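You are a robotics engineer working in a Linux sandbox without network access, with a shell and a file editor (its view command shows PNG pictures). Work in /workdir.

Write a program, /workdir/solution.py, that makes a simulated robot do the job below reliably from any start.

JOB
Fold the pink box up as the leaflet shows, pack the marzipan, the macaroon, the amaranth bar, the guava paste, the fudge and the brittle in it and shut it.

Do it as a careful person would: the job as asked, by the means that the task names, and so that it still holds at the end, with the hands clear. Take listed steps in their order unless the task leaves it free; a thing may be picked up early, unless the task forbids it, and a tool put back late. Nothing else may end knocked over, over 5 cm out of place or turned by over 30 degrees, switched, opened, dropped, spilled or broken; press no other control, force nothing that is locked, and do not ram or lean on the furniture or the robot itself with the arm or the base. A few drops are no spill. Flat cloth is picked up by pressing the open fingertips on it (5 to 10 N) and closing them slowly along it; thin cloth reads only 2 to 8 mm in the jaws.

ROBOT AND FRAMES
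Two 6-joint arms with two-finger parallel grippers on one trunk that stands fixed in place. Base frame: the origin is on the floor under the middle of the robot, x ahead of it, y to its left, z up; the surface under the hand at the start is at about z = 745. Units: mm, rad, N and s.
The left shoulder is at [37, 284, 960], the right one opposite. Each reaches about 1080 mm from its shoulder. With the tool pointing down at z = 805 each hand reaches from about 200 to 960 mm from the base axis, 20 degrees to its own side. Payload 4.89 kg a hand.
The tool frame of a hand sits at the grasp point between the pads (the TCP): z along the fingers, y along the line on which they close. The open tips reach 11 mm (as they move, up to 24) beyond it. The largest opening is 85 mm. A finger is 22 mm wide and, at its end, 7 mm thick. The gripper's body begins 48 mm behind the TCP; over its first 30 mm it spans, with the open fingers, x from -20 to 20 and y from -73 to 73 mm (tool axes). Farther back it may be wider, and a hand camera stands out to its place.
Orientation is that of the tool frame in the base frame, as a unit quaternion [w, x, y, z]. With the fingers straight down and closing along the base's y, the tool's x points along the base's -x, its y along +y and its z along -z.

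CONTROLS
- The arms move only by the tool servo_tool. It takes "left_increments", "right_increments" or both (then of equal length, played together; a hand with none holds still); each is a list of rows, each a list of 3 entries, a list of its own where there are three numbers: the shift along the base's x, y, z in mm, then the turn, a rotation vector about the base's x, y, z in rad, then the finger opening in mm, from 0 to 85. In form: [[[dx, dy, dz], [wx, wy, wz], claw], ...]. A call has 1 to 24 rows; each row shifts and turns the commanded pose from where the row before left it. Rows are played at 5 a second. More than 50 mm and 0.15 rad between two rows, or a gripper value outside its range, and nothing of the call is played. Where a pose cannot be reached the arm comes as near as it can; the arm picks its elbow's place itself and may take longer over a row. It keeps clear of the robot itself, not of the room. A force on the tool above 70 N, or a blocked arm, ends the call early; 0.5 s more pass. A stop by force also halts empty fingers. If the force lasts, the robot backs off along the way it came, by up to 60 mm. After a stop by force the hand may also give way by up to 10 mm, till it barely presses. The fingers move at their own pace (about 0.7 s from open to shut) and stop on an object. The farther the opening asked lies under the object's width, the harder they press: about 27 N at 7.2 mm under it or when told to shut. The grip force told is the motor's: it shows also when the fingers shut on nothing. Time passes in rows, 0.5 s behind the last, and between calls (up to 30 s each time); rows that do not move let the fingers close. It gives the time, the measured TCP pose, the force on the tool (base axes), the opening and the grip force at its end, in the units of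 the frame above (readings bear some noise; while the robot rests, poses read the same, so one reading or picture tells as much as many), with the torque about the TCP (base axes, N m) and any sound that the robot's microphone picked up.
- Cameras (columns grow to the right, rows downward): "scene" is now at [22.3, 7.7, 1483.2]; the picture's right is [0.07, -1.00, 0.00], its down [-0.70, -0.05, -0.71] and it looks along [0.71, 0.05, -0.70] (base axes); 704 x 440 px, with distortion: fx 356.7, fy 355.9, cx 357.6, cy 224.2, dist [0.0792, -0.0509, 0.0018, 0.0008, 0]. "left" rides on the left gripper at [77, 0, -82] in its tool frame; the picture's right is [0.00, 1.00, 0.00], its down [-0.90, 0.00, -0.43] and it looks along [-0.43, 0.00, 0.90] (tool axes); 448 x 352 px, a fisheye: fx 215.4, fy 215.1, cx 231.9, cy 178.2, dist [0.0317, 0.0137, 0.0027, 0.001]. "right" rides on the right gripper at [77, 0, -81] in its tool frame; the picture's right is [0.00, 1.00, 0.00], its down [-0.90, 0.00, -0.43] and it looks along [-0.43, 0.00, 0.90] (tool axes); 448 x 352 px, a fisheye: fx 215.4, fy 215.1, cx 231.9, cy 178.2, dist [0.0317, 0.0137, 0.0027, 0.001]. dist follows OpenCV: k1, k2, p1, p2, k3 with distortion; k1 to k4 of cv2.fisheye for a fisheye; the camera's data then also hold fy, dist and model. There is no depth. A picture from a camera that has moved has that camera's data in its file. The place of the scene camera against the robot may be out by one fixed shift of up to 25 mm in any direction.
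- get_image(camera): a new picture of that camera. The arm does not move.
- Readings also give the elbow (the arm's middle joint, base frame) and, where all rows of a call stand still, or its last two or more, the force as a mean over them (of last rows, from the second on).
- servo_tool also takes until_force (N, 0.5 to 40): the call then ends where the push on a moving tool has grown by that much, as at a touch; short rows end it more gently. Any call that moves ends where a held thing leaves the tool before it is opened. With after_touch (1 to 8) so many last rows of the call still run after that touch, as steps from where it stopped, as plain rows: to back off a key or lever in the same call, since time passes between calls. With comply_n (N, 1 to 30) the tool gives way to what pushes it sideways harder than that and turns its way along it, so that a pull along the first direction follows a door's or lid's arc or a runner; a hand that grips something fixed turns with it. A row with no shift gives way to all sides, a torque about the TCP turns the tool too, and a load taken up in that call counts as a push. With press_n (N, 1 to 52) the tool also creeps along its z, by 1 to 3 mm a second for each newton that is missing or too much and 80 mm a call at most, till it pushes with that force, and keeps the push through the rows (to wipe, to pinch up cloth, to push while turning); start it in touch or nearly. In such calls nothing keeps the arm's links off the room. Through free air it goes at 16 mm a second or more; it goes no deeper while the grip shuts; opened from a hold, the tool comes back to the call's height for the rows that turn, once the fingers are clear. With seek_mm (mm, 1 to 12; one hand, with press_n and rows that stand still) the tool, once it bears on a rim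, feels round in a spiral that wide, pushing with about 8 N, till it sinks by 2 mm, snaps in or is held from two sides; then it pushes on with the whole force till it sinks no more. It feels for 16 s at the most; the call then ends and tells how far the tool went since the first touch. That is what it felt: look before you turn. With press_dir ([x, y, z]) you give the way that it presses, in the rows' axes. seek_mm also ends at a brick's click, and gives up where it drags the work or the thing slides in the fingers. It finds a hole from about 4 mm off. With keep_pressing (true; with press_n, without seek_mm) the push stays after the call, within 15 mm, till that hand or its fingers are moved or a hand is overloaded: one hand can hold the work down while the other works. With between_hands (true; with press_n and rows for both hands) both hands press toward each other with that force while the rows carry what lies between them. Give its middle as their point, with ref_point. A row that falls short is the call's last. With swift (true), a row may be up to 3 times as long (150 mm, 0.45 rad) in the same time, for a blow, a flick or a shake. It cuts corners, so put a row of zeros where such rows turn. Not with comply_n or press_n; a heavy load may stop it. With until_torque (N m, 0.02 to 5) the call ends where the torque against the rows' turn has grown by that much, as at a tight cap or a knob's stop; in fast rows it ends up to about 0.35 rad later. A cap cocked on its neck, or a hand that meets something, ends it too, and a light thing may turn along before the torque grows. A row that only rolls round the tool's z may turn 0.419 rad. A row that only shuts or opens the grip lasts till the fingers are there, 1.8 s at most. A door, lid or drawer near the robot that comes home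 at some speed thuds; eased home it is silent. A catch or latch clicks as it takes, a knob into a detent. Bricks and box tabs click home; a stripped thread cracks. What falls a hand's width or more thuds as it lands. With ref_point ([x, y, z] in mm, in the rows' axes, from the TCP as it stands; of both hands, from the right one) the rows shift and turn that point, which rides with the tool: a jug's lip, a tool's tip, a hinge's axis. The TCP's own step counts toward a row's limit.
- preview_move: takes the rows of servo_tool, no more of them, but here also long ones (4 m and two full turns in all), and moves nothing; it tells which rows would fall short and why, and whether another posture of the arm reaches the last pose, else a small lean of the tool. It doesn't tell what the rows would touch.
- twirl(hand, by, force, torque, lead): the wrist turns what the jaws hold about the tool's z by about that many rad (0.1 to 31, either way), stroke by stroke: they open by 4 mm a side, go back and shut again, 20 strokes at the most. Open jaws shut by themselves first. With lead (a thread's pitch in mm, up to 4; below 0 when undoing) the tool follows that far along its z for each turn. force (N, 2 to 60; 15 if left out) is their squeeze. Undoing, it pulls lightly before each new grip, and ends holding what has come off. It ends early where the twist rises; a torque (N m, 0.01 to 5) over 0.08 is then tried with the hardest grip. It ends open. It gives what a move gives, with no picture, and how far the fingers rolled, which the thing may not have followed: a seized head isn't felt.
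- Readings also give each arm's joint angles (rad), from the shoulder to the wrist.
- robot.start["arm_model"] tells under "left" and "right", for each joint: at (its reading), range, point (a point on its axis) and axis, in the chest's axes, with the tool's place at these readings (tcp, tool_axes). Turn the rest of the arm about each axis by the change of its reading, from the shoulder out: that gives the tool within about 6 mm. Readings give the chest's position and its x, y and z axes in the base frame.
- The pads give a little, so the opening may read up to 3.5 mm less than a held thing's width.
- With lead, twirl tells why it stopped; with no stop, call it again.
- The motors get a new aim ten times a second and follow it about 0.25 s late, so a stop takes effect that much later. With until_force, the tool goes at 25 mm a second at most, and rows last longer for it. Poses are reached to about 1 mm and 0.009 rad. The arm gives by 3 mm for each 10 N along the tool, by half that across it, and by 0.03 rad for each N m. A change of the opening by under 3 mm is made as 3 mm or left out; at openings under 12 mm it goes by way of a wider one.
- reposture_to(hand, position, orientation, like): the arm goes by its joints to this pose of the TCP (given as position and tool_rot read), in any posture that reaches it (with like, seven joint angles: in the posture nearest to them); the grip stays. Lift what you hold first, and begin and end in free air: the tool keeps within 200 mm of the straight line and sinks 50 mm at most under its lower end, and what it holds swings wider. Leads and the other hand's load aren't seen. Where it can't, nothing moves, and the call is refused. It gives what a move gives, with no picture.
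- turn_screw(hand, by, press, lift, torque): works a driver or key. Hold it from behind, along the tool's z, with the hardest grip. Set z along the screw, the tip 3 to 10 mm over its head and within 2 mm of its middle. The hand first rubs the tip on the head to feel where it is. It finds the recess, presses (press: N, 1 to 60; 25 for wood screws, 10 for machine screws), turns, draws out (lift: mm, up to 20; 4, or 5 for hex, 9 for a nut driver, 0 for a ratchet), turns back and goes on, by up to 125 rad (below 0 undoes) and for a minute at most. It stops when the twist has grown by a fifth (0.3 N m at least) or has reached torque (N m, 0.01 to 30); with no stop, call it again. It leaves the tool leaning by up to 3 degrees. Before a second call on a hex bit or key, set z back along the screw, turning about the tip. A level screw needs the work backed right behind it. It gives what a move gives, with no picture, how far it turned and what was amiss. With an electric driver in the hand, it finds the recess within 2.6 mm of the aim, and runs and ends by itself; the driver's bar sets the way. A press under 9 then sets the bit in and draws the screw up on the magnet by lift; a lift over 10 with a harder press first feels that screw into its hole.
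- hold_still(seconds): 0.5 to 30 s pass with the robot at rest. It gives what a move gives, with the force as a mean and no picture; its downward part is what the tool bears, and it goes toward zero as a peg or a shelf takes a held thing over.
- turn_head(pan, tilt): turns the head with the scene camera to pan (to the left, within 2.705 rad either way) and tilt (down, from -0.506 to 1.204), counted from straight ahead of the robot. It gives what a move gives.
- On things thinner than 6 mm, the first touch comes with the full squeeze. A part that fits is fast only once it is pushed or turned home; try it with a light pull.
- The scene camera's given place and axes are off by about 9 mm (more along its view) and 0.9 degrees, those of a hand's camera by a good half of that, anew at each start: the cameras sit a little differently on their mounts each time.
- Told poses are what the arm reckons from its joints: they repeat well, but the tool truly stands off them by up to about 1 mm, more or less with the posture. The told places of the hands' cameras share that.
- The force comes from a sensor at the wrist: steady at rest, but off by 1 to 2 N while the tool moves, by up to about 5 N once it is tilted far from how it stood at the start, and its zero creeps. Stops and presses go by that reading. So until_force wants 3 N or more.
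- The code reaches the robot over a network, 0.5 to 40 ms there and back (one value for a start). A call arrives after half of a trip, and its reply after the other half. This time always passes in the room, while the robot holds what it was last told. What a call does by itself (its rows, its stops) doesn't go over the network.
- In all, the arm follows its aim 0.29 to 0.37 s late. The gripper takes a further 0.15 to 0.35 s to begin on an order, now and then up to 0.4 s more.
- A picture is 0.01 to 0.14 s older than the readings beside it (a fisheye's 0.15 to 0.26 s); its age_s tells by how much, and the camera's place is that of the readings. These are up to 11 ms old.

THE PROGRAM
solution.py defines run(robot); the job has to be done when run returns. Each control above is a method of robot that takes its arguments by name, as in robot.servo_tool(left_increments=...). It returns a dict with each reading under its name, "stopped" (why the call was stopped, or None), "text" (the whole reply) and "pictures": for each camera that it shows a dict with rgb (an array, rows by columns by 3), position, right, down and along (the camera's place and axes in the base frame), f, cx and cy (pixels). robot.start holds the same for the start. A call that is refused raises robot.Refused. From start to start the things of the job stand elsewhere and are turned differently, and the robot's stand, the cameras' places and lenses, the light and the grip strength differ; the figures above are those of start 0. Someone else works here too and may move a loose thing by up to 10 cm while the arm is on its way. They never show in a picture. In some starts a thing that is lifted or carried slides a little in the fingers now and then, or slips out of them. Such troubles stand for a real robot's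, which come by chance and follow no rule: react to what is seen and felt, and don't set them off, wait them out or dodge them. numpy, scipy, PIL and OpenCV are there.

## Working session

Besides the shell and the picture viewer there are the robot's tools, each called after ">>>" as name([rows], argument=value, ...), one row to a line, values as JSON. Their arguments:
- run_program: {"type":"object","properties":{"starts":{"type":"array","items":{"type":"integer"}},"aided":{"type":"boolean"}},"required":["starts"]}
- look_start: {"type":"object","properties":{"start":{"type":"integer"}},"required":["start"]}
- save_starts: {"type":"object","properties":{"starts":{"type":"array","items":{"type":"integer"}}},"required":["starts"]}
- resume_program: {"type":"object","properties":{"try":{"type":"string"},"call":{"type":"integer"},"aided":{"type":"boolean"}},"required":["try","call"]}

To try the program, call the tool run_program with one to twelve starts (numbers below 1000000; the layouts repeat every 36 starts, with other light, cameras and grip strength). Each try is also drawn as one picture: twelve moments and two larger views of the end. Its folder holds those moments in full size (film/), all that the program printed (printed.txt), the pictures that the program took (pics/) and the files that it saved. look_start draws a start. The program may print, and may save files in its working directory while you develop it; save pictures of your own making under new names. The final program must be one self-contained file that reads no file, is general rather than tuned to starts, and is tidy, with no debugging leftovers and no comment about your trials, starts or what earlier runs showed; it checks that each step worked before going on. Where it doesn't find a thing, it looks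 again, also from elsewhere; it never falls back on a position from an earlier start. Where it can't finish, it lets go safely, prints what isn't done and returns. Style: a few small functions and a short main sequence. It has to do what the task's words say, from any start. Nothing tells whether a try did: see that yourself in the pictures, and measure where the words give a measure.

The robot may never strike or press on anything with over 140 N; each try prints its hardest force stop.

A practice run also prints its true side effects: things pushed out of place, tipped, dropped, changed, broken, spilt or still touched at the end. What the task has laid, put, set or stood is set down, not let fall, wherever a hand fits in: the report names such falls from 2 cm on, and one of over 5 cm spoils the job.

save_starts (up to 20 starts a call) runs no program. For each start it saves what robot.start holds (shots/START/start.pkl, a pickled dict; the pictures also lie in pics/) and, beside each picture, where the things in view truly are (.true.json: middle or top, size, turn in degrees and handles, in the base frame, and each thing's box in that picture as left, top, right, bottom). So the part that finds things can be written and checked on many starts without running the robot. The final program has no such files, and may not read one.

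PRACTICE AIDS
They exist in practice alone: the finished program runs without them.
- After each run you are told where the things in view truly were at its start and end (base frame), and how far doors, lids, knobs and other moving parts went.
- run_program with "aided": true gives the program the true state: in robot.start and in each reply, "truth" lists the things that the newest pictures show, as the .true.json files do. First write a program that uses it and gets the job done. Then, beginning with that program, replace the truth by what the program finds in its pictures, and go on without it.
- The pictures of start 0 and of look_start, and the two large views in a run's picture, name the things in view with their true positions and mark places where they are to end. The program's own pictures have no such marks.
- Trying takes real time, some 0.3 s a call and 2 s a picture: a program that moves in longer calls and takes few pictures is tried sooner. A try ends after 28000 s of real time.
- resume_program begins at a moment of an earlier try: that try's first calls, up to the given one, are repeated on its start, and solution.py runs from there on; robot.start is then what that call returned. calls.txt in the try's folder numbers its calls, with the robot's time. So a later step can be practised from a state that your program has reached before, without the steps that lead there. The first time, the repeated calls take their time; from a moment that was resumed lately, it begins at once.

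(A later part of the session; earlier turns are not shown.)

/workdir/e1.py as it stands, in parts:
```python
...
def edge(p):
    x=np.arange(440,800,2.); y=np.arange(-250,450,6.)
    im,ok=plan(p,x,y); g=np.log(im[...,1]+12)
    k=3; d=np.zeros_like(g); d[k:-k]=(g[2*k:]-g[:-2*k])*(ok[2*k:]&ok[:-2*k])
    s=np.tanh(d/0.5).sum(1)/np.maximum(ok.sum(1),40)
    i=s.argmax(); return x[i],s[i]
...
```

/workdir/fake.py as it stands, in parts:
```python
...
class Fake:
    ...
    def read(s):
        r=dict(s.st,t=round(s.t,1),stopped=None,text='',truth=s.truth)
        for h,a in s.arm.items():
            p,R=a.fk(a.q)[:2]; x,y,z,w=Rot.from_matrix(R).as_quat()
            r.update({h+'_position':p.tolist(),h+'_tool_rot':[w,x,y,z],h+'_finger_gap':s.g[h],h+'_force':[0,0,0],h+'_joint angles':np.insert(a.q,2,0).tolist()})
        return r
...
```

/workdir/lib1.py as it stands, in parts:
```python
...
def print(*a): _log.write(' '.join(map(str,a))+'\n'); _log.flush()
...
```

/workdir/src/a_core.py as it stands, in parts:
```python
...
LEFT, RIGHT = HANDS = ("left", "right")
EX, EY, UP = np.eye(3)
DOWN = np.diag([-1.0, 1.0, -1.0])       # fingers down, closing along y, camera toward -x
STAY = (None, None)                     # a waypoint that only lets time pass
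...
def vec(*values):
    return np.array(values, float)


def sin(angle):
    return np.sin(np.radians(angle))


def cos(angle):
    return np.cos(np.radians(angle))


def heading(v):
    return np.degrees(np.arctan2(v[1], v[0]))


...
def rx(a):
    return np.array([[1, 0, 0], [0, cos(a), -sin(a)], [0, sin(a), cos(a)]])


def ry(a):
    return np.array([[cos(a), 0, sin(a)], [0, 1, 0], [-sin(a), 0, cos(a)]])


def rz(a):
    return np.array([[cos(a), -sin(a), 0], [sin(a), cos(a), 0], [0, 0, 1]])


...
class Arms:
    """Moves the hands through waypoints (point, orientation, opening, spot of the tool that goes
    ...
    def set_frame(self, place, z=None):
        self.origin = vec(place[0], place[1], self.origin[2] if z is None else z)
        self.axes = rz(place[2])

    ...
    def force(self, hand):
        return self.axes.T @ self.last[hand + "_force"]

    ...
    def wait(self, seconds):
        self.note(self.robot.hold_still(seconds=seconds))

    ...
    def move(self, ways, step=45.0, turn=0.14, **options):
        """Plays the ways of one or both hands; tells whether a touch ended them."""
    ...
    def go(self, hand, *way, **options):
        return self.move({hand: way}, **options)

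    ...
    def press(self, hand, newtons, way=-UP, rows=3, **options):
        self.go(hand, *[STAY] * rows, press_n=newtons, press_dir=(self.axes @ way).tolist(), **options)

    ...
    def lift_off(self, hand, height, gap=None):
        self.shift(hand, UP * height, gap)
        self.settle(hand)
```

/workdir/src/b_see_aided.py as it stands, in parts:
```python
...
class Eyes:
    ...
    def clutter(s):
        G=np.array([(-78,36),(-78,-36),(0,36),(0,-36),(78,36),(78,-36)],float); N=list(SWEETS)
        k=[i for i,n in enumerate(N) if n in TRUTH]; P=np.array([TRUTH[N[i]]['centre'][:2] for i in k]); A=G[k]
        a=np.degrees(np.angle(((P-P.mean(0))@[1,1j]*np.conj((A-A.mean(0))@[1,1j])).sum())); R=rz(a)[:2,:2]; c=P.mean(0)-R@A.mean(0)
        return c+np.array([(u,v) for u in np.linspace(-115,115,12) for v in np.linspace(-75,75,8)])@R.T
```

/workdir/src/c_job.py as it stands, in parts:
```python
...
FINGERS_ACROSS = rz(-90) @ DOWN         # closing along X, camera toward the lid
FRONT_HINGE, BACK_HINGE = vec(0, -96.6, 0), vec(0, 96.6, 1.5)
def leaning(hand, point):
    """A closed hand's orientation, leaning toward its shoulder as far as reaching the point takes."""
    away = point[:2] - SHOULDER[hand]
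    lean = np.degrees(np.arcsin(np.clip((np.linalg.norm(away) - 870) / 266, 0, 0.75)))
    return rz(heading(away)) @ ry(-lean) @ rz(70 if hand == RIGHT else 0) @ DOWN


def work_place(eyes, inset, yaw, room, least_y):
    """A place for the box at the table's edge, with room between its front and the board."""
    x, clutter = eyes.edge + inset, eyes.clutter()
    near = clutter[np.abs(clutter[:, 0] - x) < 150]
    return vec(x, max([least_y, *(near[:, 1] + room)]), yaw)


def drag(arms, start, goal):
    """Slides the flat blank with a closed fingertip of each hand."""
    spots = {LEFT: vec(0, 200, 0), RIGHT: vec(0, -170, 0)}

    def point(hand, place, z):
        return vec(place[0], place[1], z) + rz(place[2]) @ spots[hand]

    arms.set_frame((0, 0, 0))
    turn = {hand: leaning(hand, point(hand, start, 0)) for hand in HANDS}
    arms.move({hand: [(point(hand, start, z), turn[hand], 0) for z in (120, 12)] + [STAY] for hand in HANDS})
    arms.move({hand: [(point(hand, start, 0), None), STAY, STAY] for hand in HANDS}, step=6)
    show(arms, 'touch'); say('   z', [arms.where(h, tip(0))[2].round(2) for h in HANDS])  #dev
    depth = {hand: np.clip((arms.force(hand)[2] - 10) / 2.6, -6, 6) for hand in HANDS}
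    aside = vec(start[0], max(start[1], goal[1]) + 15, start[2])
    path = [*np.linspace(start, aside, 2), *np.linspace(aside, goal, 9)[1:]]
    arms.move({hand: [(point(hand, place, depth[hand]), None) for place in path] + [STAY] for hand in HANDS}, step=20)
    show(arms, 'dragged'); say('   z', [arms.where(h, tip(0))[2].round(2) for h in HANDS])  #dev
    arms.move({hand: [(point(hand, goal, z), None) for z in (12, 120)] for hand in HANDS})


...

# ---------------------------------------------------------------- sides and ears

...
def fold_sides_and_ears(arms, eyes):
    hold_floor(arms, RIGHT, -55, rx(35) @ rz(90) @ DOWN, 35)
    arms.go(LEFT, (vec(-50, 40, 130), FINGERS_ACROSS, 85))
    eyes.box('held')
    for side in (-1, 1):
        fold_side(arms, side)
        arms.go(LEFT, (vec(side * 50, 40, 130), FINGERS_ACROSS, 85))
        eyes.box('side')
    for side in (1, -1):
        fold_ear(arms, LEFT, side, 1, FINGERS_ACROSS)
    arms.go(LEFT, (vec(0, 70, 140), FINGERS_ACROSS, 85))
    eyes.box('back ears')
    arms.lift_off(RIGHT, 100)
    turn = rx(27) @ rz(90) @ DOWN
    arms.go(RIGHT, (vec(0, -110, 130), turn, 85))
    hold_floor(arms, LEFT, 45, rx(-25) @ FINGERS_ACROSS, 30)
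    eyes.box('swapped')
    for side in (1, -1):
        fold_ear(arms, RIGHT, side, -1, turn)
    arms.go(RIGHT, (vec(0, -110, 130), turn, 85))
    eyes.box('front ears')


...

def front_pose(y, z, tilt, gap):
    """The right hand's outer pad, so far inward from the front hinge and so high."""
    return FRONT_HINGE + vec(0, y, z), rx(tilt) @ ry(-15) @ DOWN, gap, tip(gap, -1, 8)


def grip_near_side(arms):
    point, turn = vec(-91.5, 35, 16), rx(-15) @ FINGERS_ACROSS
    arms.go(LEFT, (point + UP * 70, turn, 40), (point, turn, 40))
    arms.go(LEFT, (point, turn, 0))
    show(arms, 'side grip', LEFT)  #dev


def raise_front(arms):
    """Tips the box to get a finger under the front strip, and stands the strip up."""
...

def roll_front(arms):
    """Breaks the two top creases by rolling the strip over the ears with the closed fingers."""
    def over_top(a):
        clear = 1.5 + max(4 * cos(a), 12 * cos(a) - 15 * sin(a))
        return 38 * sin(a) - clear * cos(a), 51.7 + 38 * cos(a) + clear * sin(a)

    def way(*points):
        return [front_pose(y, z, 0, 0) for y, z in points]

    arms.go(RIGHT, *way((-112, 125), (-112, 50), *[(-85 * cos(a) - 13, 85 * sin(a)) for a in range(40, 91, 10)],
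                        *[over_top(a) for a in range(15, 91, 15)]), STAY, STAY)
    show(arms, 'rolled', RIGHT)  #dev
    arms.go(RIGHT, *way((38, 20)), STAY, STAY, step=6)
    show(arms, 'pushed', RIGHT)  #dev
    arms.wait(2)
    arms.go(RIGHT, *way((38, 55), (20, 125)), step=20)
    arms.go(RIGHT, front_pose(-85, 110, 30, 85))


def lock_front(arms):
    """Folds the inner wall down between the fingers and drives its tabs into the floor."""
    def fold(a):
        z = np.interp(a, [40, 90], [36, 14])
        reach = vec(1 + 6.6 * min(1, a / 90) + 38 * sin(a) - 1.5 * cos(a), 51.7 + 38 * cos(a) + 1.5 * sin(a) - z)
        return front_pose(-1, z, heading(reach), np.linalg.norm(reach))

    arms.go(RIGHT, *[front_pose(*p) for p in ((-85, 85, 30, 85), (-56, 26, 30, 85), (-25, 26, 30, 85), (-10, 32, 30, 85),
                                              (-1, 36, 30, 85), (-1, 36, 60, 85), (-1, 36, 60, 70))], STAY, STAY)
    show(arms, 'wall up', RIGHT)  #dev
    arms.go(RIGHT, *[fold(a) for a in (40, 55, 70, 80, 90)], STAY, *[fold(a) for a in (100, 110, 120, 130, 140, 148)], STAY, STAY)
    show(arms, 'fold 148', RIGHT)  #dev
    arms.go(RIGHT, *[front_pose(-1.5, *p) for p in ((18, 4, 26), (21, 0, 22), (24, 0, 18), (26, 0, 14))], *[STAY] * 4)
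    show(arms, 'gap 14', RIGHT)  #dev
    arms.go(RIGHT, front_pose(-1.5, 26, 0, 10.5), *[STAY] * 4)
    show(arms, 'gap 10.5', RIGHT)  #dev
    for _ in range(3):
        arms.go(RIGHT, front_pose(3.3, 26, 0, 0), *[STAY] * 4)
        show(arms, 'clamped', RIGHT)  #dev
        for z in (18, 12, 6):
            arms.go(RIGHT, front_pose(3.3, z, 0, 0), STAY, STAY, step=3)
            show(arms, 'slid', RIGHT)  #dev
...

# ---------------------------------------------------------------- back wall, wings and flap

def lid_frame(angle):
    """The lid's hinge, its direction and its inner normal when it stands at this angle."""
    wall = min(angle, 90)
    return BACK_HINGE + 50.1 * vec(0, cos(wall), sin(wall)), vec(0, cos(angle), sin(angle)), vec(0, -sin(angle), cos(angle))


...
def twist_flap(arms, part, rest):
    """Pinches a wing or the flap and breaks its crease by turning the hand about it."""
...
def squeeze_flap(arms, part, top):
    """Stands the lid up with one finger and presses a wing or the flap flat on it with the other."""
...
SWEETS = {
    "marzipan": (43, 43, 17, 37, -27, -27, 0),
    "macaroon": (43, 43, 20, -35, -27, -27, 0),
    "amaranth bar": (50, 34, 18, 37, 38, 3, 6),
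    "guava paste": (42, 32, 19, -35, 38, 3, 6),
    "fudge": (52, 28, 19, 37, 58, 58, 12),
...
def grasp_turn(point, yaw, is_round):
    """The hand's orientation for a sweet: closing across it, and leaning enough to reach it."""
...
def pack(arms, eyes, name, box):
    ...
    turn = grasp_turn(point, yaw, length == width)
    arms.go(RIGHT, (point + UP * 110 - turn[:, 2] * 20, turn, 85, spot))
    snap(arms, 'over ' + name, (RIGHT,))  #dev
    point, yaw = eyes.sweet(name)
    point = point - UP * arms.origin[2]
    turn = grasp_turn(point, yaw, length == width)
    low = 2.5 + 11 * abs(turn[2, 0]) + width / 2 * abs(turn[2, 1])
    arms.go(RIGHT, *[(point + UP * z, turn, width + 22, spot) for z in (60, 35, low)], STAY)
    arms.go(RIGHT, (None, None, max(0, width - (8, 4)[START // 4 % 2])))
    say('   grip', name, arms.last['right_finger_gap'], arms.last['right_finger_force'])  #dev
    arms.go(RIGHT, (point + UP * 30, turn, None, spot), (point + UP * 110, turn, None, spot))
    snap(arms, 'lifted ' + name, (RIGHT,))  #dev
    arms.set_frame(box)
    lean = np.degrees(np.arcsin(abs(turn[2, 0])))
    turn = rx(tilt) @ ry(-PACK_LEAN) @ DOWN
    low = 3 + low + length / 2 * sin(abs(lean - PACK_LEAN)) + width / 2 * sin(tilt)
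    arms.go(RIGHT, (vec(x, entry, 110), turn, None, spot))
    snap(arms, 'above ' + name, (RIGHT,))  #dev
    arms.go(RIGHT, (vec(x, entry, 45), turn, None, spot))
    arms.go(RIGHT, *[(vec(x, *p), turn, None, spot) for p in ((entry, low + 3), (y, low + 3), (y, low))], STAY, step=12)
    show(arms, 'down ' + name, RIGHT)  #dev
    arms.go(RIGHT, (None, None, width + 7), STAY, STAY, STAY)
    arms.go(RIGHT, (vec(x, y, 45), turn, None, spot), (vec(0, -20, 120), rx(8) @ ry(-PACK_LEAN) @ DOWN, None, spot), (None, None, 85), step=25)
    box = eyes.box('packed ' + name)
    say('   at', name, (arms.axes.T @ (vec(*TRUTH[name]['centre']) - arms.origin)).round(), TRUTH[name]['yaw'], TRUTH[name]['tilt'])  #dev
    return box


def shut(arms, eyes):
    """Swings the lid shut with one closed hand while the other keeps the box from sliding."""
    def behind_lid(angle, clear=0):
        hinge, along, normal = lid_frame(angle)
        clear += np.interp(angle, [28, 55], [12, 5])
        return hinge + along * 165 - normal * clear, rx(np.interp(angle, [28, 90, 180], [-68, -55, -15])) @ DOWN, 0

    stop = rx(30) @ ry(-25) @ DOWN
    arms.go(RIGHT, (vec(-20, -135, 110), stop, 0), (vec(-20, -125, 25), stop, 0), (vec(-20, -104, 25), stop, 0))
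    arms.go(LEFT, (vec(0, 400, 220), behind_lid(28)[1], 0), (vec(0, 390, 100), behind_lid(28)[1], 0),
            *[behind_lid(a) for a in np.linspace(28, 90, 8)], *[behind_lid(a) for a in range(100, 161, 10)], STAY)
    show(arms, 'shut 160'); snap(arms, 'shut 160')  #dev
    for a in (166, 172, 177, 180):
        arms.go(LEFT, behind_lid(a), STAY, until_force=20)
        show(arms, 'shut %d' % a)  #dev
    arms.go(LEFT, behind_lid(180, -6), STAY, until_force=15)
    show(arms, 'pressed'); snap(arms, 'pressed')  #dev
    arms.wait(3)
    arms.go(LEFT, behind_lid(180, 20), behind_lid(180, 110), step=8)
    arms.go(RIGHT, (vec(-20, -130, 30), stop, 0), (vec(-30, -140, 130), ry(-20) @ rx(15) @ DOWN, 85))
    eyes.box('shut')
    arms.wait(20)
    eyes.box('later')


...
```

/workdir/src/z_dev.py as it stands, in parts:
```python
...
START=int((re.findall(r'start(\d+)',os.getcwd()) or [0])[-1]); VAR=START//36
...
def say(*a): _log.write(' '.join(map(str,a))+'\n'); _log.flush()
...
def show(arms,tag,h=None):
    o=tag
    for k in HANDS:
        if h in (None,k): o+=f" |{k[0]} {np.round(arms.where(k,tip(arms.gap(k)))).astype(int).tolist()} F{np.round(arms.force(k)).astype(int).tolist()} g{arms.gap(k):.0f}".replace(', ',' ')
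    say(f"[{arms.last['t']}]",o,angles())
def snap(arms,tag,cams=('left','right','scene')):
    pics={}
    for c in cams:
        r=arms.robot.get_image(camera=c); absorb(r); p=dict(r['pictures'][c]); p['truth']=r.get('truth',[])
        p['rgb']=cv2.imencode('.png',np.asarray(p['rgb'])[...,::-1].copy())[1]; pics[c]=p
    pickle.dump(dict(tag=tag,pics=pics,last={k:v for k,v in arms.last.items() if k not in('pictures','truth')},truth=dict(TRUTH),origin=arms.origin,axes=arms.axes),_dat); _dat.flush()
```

```bash
cd /workdir && cp src/c_job.py src/old_c_job_022.txt && python3 - <<'E'
import re
s=open('src/c_job.py').read()
a=s.index('def drag('); b=s.index('# ---------------------------------------------------------------- sides and ears')
s=s[:a]+'''def drag(arms, start, shift, slip):
    """Slides the flat blank with a closed fingertip of each hand; they lose a part of the way."""
    newtons, gap, step = [(10, 0, 20), (4, 0, 10), (25, 0, 10), (7, 30, 10), (10, 0, 4), (10, 0, 45)][VAR % 6]  #dev
    ahead = vec(np.clip(-slip * shift[0] / 2, -50, 50), 0, 0)
    spots = {LEFT: vec(0, 200, 0) + ahead, RIGHT: vec(0, -160, 0) + ahead}

    def point(hand, place, z):
        return vec(place[0], place[1], z) + rz(place[2]) @ spots[hand]

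    arms.set_frame((0, 0, 0))
    turn = {hand: leaning(hand, point(hand, start, 0)) for hand in HANDS}
    arms.move({hand: [(point(hand, start, z), turn[hand], gap) for z in (100, 12)] + [STAY] for hand in HANDS})
    arms.move({hand: [(point(hand, start, 1.5), None), STAY, STAY] for hand in HANDS}, step=6)
    depth = {hand: np.clip(1.5 + (arms.force(hand)[2] - newtons) / 2.6, -8, 6) for hand in HANDS}
    path = np.linspace(start, start + shift, 5)
    arms.move({hand: [(point(hand, place, depth[hand]), None) for place in path] + [STAY] for hand in HANDS}, step=step)
    show(arms, 'dragged')  #dev
    arms.move({hand: [(point(hand, path[-1], z), None) for z in (12, 120)] for hand in HANDS})


def place_blank(arms, eyes):
    arms.move({LEFT: [(vec(740, 250, 250), ry(12) @ DOWN, 85)], RIGHT: [(vec(740, -130, 250), ry(12) @ DOWN, 85)]})
    place, gain, weight = eyes.box('survey'), 1.0, vec(1, 1, 10)
    goal = work_place(eyes, 104, -15, 255, 190)
    say('goal', goal)  #dev
    for _ in range(7):
        miss = goal - place
        if np.all(np.abs(miss) < (5, 12, 3)):
            break
        if miss[0] < -40:
            miss[1] = max(miss[1], 0)
        shift = miss * gain
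        drag(arms, place, shift, 1 - 1 / gain)
        moved = eyes.box('drag', HANDS) - place
        say('   cmd', shift.round(), 'moved', moved, 'ratio', (moved * weight @ shift / (shift * weight @ shift)).round(2))  #dev
        place, gain = place + moved, np.clip(0.92 * (shift * weight @ shift) / max(1, moved * weight @ shift), 1, 1.9)
    for roll, x, y, z in ((0, 40, 140, 200), (70, 10, 160, 190), (-90, -20, 120, 170)):
        arms.move({LEFT: [(vec(x, y + 10, z), rz(roll) @ DOWN, 85)], RIGHT: [(vec(x, -y - 10, z), rx(12) @ rz(-roll) @ DOWN, 85)]})
        eyes.box('calib', HANDS)


'''+s[b:]
s=s.replace('''def front_pose(y, z, tilt, gap):
    """The right hand's outer pad, so far inward from the front hinge and so high."""
    return FRONT_HINGE + vec(0, y, z),''','''def front_pose(y, z, tilt, gap, x=0):
    """The right hand's outer pad, so far inward from the front hinge and so high."""
    return FRONT_HINGE + vec(x, y, z),''')
a=s.index('def roll_front('); b=s.index('# ---------------------------------------------------------------- back wall, wings and flap')
s=s[:a]+'''def roll_front(arms):
    """Breaks the two top creases in turn by rolling the strip over the ears with the closed fingers."""
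    def over_top(a):
        clear = 1.5 + 4 * abs(cos(a + 35))
        return 24 * sin(a) - clear * cos(a), 51.7 + 24 * cos(a) + clear * sin(a), 35

    def way(*points):
        return [front_pose(*point, 0, -30) for point in points]

    arms.go(RIGHT, *way((-112, 125, 20), (-100, 40, 35), *[(-76 * cos(a) - 5, 76 * sin(a), 35) for a in range(40, 91, 10)],
                        *[over_top(a) for a in range(15, 91, 15)]), STAY, STAY)
    show(arms, 'rolled', RIGHT)  #dev
    arms.wait(2)
    arms.go(RIGHT, *way((38, 53, 0)), step=6)
    arms.go(RIGHT, *way((38, 20, 0)), STAY, STAY, step=6)
    show(arms, 'pushed', RIGHT)  #dev
    arms.wait(1)
    arms.go(RIGHT, *way((38, 55, 0), (20, 125, 0)), step=20)
    arms.go(RIGHT, wall_pose(-85, 110, 30, 85))


def wall_pose(y, z, tilt, gap):
    return front_pose(y, z, tilt, gap, 35)


def double_front(arms):
    """Folds the inner wall down between the fingers."""
    def fold(a):
        z = np.interp(a, [40, 90], [36, 14])
        reach = vec(1 + 6.6 * min(1, a / 90) + 38 * sin(a) - 1.5 * cos(a), 51.7 + 38 * cos(a) + 1.5 * sin(a) - z)
        return wall_pose(-1, z, heading(reach), np.linalg.norm(reach))

    arms.go(RIGHT, *[wall_pose(*p) for p in ((-85, 85, 30, 85), (-56, 26, 30, 85), (-25, 26, 30, 85), (-10, 32, 30, 85),
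                                             (-1, 36, 30, 85), (-1, 36, 60, 85), (-1, 36, 60, 70))], STAY, STAY)
    show(arms, 'wall up', RIGHT)  #dev
    arms.go(RIGHT, *[fold(a) for a in (40, 55, 70, 80, 90)], STAY, *[fold(a) for a in (100, 110, 120, 130, 140, 148)], STAY, STAY)
    show(arms, 'fold 148', RIGHT)  #dev
    arms.go(RIGHT, *[wall_pose(-1.5, *p) for p in ((18, 4, 26), (20, 0, 22), (21, 0, 18), (22, 0, 14))], *[STAY] * 3,
            wall_pose(-1.5, 22, 0, 10.5), *[STAY] * 3)
    show(arms, 'gap 10.5', RIGHT)  #dev


def lock_front(arms):
    """Presses on the wall's top while the right hand shuts it, till the tabs click into the floor."""
    top, turn = vec(-68, -90, 54), rx(-40) @ ry(-15) @ FINGERS_ACROSS
    arms.go(LEFT, (None, None, 40), *[STAY] * 3)
    arms.lift_off(LEFT, 80)
    arms.go(LEFT, (top + vec(0, 40, 40), turn, 0), (top + UP * 16, turn, 0), STAY, (top + UP * 4, turn, 0))
    for newtons in (30, 42, 52):
        arms.press(LEFT, newtons, rows=5, keep_pressing=True)
        show(arms, 'pressed')  #dev
        if arms.clicks >= 2:
            break
        arms.go(RIGHT, wall_pose(3.3, 22, 0, 0), *[STAY] * 4)
        show(arms, 'clamped')  #dev
        if arms.clicks >= 2:
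            break
        arms.go(RIGHT, wall_pose(3.3, 14, 0, 0), STAY, step=3)
        show(arms, 'slid')  #dev
        arms.go(RIGHT, wall_pose(3.3, 20, 0, 0), wall_pose(-3, 20, 0, 14), *[STAY] * 4, wall_pose(-3, 22, 0, 14))
        show(arms, 'opened')  #dev
    arms.lift_off(LEFT, 35)
    arms.go(LEFT, (vec(-100, 30, 130), rx(-25) @ FINGERS_ACROSS, 85))


def fold_front(arms, eyes):
    arms.lift_off(LEFT, 80)
    grip_near_side(arms)
    arms.go(RIGHT, (vec(0, -160, 130), rx(22) @ DOWN, 60))
    raise_front(arms)
    eyes.box('front raised', HANDS)
    roll_front(arms)
    eyes.box('front rolled', HANDS)
    double_front(arms)
    lock_front(arms)
    arms.go(RIGHT, wall_pose(-17, 22, 0, 40), *[STAY] * 3, wall_pose(-17, 130, 0, 40), wall_pose(-20, 130, 0, 85))
    eyes.box('front locked', HANDS)


def turn_box(arms, eyes):
    """Carries the box by its front wall to where the lid hangs over the table's edge."""
    goal = work_place(eyes, 112, np.interp(eyes.edge, [580, 680], [20, 31]), 165, 170)
    say('goal', goal)  #dev
    arms.move({RIGHT: [front_pose(-17, 90, 0, 40), front_pose(-17, 20, 0, 40)], LEFT: [(vec(-150, 150, 170), ry(-20) @ FINGERS_ACROSS, 85)]})
    arms.go(RIGHT, front_pose(3.3, 20, 0, 0), STAY, STAY)
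    arms.go(RIGHT, front_pose(3.3, 28, 0, 0))
    arms.set_frame(goal)
    arms.go(RIGHT, front_pose(3.3, 28, 0, 0), front_pose(3.3, 20, 0, 0), STAY, step=20, turn=0.07)
    show(arms, 'carried', RIGHT)  #dev
    arms.go(RIGHT, front_pose(-12, 20, 0, 30), *[STAY] * 3, front_pose(-12, 110, 0, 30))
    eyes.box('turned', HANDS)


'''+s[b:]
a=s.index('def shut('); 
s=s[:a]+'''def shut(arms, eyes, tuck=True):
    """Swings the lid shut with one closed hand while the other stops the box and tucks the flap in."""
    def behind_lid(angle, clear=0):
        hinge, along, normal = lid_frame(angle)
        clear += np.interp(angle, [28, 55], [12, 5])
        return hinge + along * 150 - normal * clear, rx(np.interp(angle, [28, 90, 165], [-68, -55, -25])) @ DOWN, 0

    stop, poke = rx(30) @ ry(-25) @ DOWN, rx(55) @ ry(-15) @ DOWN
    arms.go(RIGHT, (vec(-20, -135, 110), stop, 0), (vec(-20, -125, 25), stop, 0), (vec(-20, -104, 25), stop, 0))
    arms.go(LEFT, (vec(0, 400, 220), behind_lid(28)[1], 0), (vec(0, 380, 90), behind_lid(28)[1], 0),
            *[behind_lid(a) for a in np.linspace(28, 90, 8)], *[behind_lid(a) for a in range(100, 161, 10)], behind_lid(164), STAY)
    snap(arms, 'shut 164', HANDS); show(arms, 'shut 164')  #dev
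    arms.go(RIGHT, (vec(-20, -125, 30), stop, 0), (vec(-20, -125, 69), poke, 0))
    if tuck:
        arms.go(RIGHT, (vec(-20, -82, 69), poke, 0), STAY, step=12)
        snap(arms, 'tucked', HANDS); show(arms, 'tucked')  #dev
        arms.move({LEFT: [behind_lid(167), behind_lid(170), STAY], RIGHT: [(vec(-20, -82, 66), poke, 0), (vec(-20, -86, 63), poke, 0), STAY]}, step=5)
        snap(arms, 'shut 170', HANDS); show(arms, 'shut 170')  #dev
        arms.go(RIGHT, (vec(-20, -125, 69), poke, 0))
        show(arms, 'out')  #dev
    for a in (175, 180):
        arms.go(LEFT, behind_lid(a), STAY, until_force=20)
        show(arms, 'shut %d' % a)  #dev
    arms.go(LEFT, behind_lid(180, -6), STAY, until_force=15)
    snap(arms, 'pressed', HANDS); show(arms, 'pressed')  #dev
    arms.go(LEFT, behind_lid(180, -25), STAY, until_force=12)
    show(arms, 'pressed more')  #dev
    arms.wait(3)
    arms.go(LEFT, behind_lid(180, 20), step=4)
    show(arms, 'eased')  #dev
    arms.go(LEFT, behind_lid(180, 110), step=10)
    arms.go(RIGHT, (vec(-30, -140, 130), ry(-20) @ rx(15) @ DOWN, 85))
    eyes.box('shut')
    arms.wait(10)
    eyes.box('later', HANDS)


def pack_all(arms, eyes):
    box = eyes.box('open', HANDS)
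    arms.set_frame((0, 0, 0))
    middle = vec(*eyes.clutter().mean(0), 170); arms.go(RIGHT, (middle, grasp_turn(middle, 0, True), 85))
    snap(arms, 'board', (RIGHT,))  #dev
    for name in SWEETS:
        box = pack(arms, eyes, name, box)


def run(robot):
    try:
        arms = Arms(robot)
        eyes = Eyes(arms)
        t = robot.start['t']
        if t == 0:
            place_blank(arms, eyes)
            fold_sides_and_ears(arms, eyes)
            fold_front(arms, eyes)
            turn_box(arms, eyes)
            return
        eyes.box('resumed')
        if t < 230:
            for part, top in ((-1, 156), (1, 156), (0, 163)):
                twist_flap(arms, part, 35)
                squeeze_flap(arms, part, top)
                eyes.box('squeezed', HANDS)
        else:
            squeeze_flap(arms, 0, 148)
            eyes.box('squeezed', HANDS)
        arms.lift_off(RIGHT, 130)
        pack_all(arms, eyes)
        shut(arms, eyes, t > 230)
    except Exception as e:
        import traceback; say(traceback.format_exc()); print('FAILED', str(e)[:80])
'''
s=s.replace("    snap(arms, 'lifted ' + name, (RIGHT,))  #dev\n","").replace("    snap(arms, 'above ' + name, (RIGHT,))  #dev\n","").replace("box = eyes.box('packed ' + name)","box = eyes.box('packed ' + name, (RIGHT,))").replace("max(0, width - (8, 4)[START // 4 % 2])","width - 4")
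for t in ('held','side','back ears','swapped','front ears'): s=s.replace("eyes.box('%s')"%t,"eyes.box('%s', HANDS)"%t)
open('src/c_job.py','w').write(s)
E
./mk _aided; cat fk.py | head -70
```

```text
"""fk.py layouts... : run solution.py on the kinematic stand-in"""
import sys,os,builtins,copy,numpy as np
from fake import *
from multiprocessing import Pool
def one(s):
    src=open('/workdir/solution.py').read(); d=f'/tmp/f{s}/start{s}'; os.makedirs(d,exist_ok=True); os.chdir(d); G={}; exec(src,G); out=[]; tag=['']
    G['show']=lambda a,t,h=None:tag.__setitem__(0,t.split('[')[0]); G['snap']=lambda *a:None
    f=Fake(s,None,lambda *a:out.append(f'{s} after "{tag[0]}" '+' '.join(map(str,a)).strip())); f.truth=copy.deepcopy(f.truth); f.start=f.read()
    wp=G['work_place']
    def wp2(*a):
        g=wp(*a); f.goal=g; return g
    G['work_place']=wp2; sf=G['Arms'].set_frame
    def sf2(self,place,z=None):
        sf(self,place,z)
        if place is getattr(f,'goal',None):
            t=[t for t in f.truth if t['name']=='pink box'][0]; t['centre']=[place[0],place[1],746]; t['yaw']=place[2]; G['TRUTH']['pink box']=t
    G['Arms'].set_frame=sf2
    try: G['run'](f)
    except Exception as e: out.append(f'{s} EXC {e!r}')
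    return out,f.t,f.n
if __name__=='__main__':
    L=[int(a) for a in sys.argv[1:]] or range(36)
    for s,(out,t,n) in zip(L,Pool(2).map(one,L)):
        [print(o) for o in out[:3]]
```

```bash
cd /workdir && python3 - <<'E'
s=open('fk.py').read()
s=s.replace("    try: G['run'](f)","""    dr=G['drag']
    def dr2(arms,start,shift,*a):
        dr(arms,start,shift,*a); place=start+shift
        t=[t for t in f.truth if t['name']=='pink box'][0]; t['centre']=[place[0],place[1],746]; t['yaw']=place[2]; G['TRUTH']['pink box']=t
    G['drag']=dr2; G['print']=lambda *a:out.append(f'{s} '+' '.join(map(str,a)))
    try: G['run'](f)""")
open('fk.py','w').write(s)
E
sed 's/^            return$/            fold_lid(arms, eyes); pack_all(arms, eyes); shut(arms, eyes); return/' -i solution.py; time python3 fk.py 0 2 5 16 20 21 28 29 32 12 | cut -c1-170 | head -30; ./mk _aided
```

```text
0 after "gap 10.5" FAKE call 61 ['left'] gap -6 ['pad', 'cam'] low 70 cam dq 0.12 elbow 2.12 xmax 669 0 []
0 after "gap 10.5" FAKE call 62 ['left'] gap 2 ['link', 'cam'] low 70 cam dq 0.00 elbow 2.12 xmax 649 0 []
0 after "pressed" FAKE call 63 ['right'] gap 2 ['link', 'cam'] low 69 link dq 0.00 elbow 1.16 xmax 726 0 []
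2 after "gap 10.5" FAKE call 61 ['left'] gap -6 ['pad', 'cam'] low 70 cam dq 0.12 elbow 1.83 xmax 767 0 []
2 after "gap 10.5" FAKE call 62 ['left'] gap 2 ['link', 'cam'] low 70 cam dq 0.00 elbow 1.83 xmax 747 0 []
2 after "pressed" FAKE call 63 ['right'] gap 2 ['link', 'cam'] low 69 link dq 0.00 elbow 0.69 xmax 824 0 []
5 after "gap 10.5" FAKE call 61 ['left'] gap -6 ['pad', 'cam'] low 70 cam dq 0.12 elbow 2.13 xmax 671 0 []
5 after "gap 10.5" FAKE call 62 ['left'] gap 2 ['link', 'cam'] low 70 cam dq 0.00 elbow 2.13 xmax 651 0 []
5 after "pressed" FAKE call 63 ['right'] gap 2 ['link', 'cam'] low 69 link dq 0.00 elbow 0.77 xmax 728 0 []
16 after "gap 10.5" FAKE call 61 ['left'] gap -6 ['pad', 'cam'] low 70 cam dq 0.12 elbow 2.13 xmax 672 0 []
16 after "gap 10.5" FAKE call 62 ['left'] gap 2 ['link', 'cam'] low 70 cam dq 0.00 elbow 2.13 xmax 652 0 []
16 after "pressed" FAKE call 63 ['right'] gap 2 ['link', 'cam'] low 69 link dq 0.00 elbow 0.77 xmax 729 0 []
20 after "gap 10.5" FAKE call 61 ['left'] gap -6 ['pad', 'cam'] low 70 cam dq 0.12 elbow 2.12 xmax 672 0 []
20 after "gap 10.5" FAKE call 62 ['left'] gap 2 ['link', 'cam'] low 70 cam dq 0.00 elbow 2.12 xmax 652 0 []
20 after "pressed" FAKE call 63 ['right'] gap 2 ['link', 'cam'] low 69 link dq 0.00 elbow 0.58 xmax 729 0 []
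21 after "gap 10.5" FAKE call 65 ['left'] gap -6 ['pad', 'cam'] low 70 cam dq 0.12 elbow 2.01 xmax 712 0 []
21 after "gap 10.5" FAKE call 66 ['left'] gap 2 ['link', 'cam'] low 70 cam dq 0.00 elbow 2.01 xmax 692 0 []
21 after "pressed" FAKE call 67 ['right'] gap 2 ['link', 'cam'] low 69 link dq 0.00 elbow 0.51 xmax 769 0 []
28 after "gap 10.5" FAKE call 61 ['left'] gap -6 ['pad', 'cam'] low 70 cam dq 0.12 elbow 1.97 xmax 726 0 []
28 after "gap 10.5" FAKE call 62 ['left'] gap 2 ['link', 'cam'] low 70 cam dq 0.00 elbow 1.97 xmax 706 0 []
28 after "pressed" FAKE call 63 ['right'] gap 2 ['link', 'cam'] low 69 link dq 0.00 elbow 0.77 xmax 783 0 []
29 after "gap 10.5" FAKE call 65 ['left'] gap -6 ['pad', 'cam'] low 70 cam dq 0.12 elbow 1.96 xmax 718 0 []
29 after "gap 10.5" FAKE call 66 ['left'] gap 2 ['link', 'cam'] low 70 cam dq 0.00 elbow 1.96 xmax 698 0 []
29 after "pressed" FAKE call 67 ['right'] gap 2 ['link', 'cam'] low 69 link dq 0.00 elbow 1.04 xmax 775 0 []
32 after "gap 10.5" FAKE call 61 ['left'] gap -6 ['pad', 'cam'] low 70 cam dq 0.12 elbow 1.83 xmax 767 0 []
32 after "gap 10.5" FAKE call 62 ['left'] gap 2 ['link', 'cam'] low 70 cam dq 0.00 elbow 1.83 xmax 747 0 []
32 after "pressed" FAKE call 63 ['right'] gap 2 ['link', 'cam'] low 69 link dq 0.00 elbow 0.72 xmax 824 0 []
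12 after "gap 10.5" FAKE call 65 ['left'] gap -6 ['pad', 'cam'] low 70 cam dq 0.12 elbow 2.11 xmax 674 0 []
12 after "gap 10.5" FAKE call 66 ['left'] gap 2 ['link', 'cam'] low 70 cam dq 0.00 elbow 2.11 xmax 654 0 []
12 after "pressed" FAKE call 67 ['right'] gap 2 ['link', 'cam'] low 69 link dq 0.00 elbow 1.12 xmax 731 0 []
real	0m10.916s
user	0m18.946s
sys	0m0.192s
```

```bash
cd /workdir && python3 - <<'E'
s=open('src/c_job.py').read()
s=s.replace("return front_pose(y, z, tilt, gap, 35)","return front_pose(y, z, tilt, gap, -50)")
s=s.replace("top, turn = vec(-68, -90, 54), rx(-40) @ ry(-15) @ FINGERS_ACROSS","top, turn = vec(55, -90, 54), rx(-38) @ FINGERS_ACROSS")
s=s.replace("arms.go(LEFT, (top + vec(0, 40, 40), turn, 0), (top + UP * 16","arms.go(LEFT, (vec(20, 30, 100), turn, 0), (top + vec(0, 40, 40), turn, 0), (top + UP * 16")
s=s.replace("arms.go(LEFT, (vec(-100, 30, 130), rx(-25) @ FINGERS_ACROSS, 85))","arms.go(LEFT, (vec(30, 40, 130), rx(-25) @ FINGERS_ACROSS, 85))")
open('src/c_job.py','w').write(s)
E
./mk _aided; sed 's/^            return$/            fold_lid(arms, eyes); pack_all(arms, eyes); shut(arms, eyes); return/' -i solution.py; time python3 fk.py 0 2 5 16 20 21 28 29 32 12 | cut -c1-170 | head -12; ./mk _aided
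```

```text
5 after "LOOK packed guava paste" FAKE call 157 ['right'] gap 525 ['tip', 'w2'] low 73 link dq 0.07 elbow 0.30 xmax 1002 0 []
real	0m12.050s
user	0m20.020s
sys	0m0.110s
```

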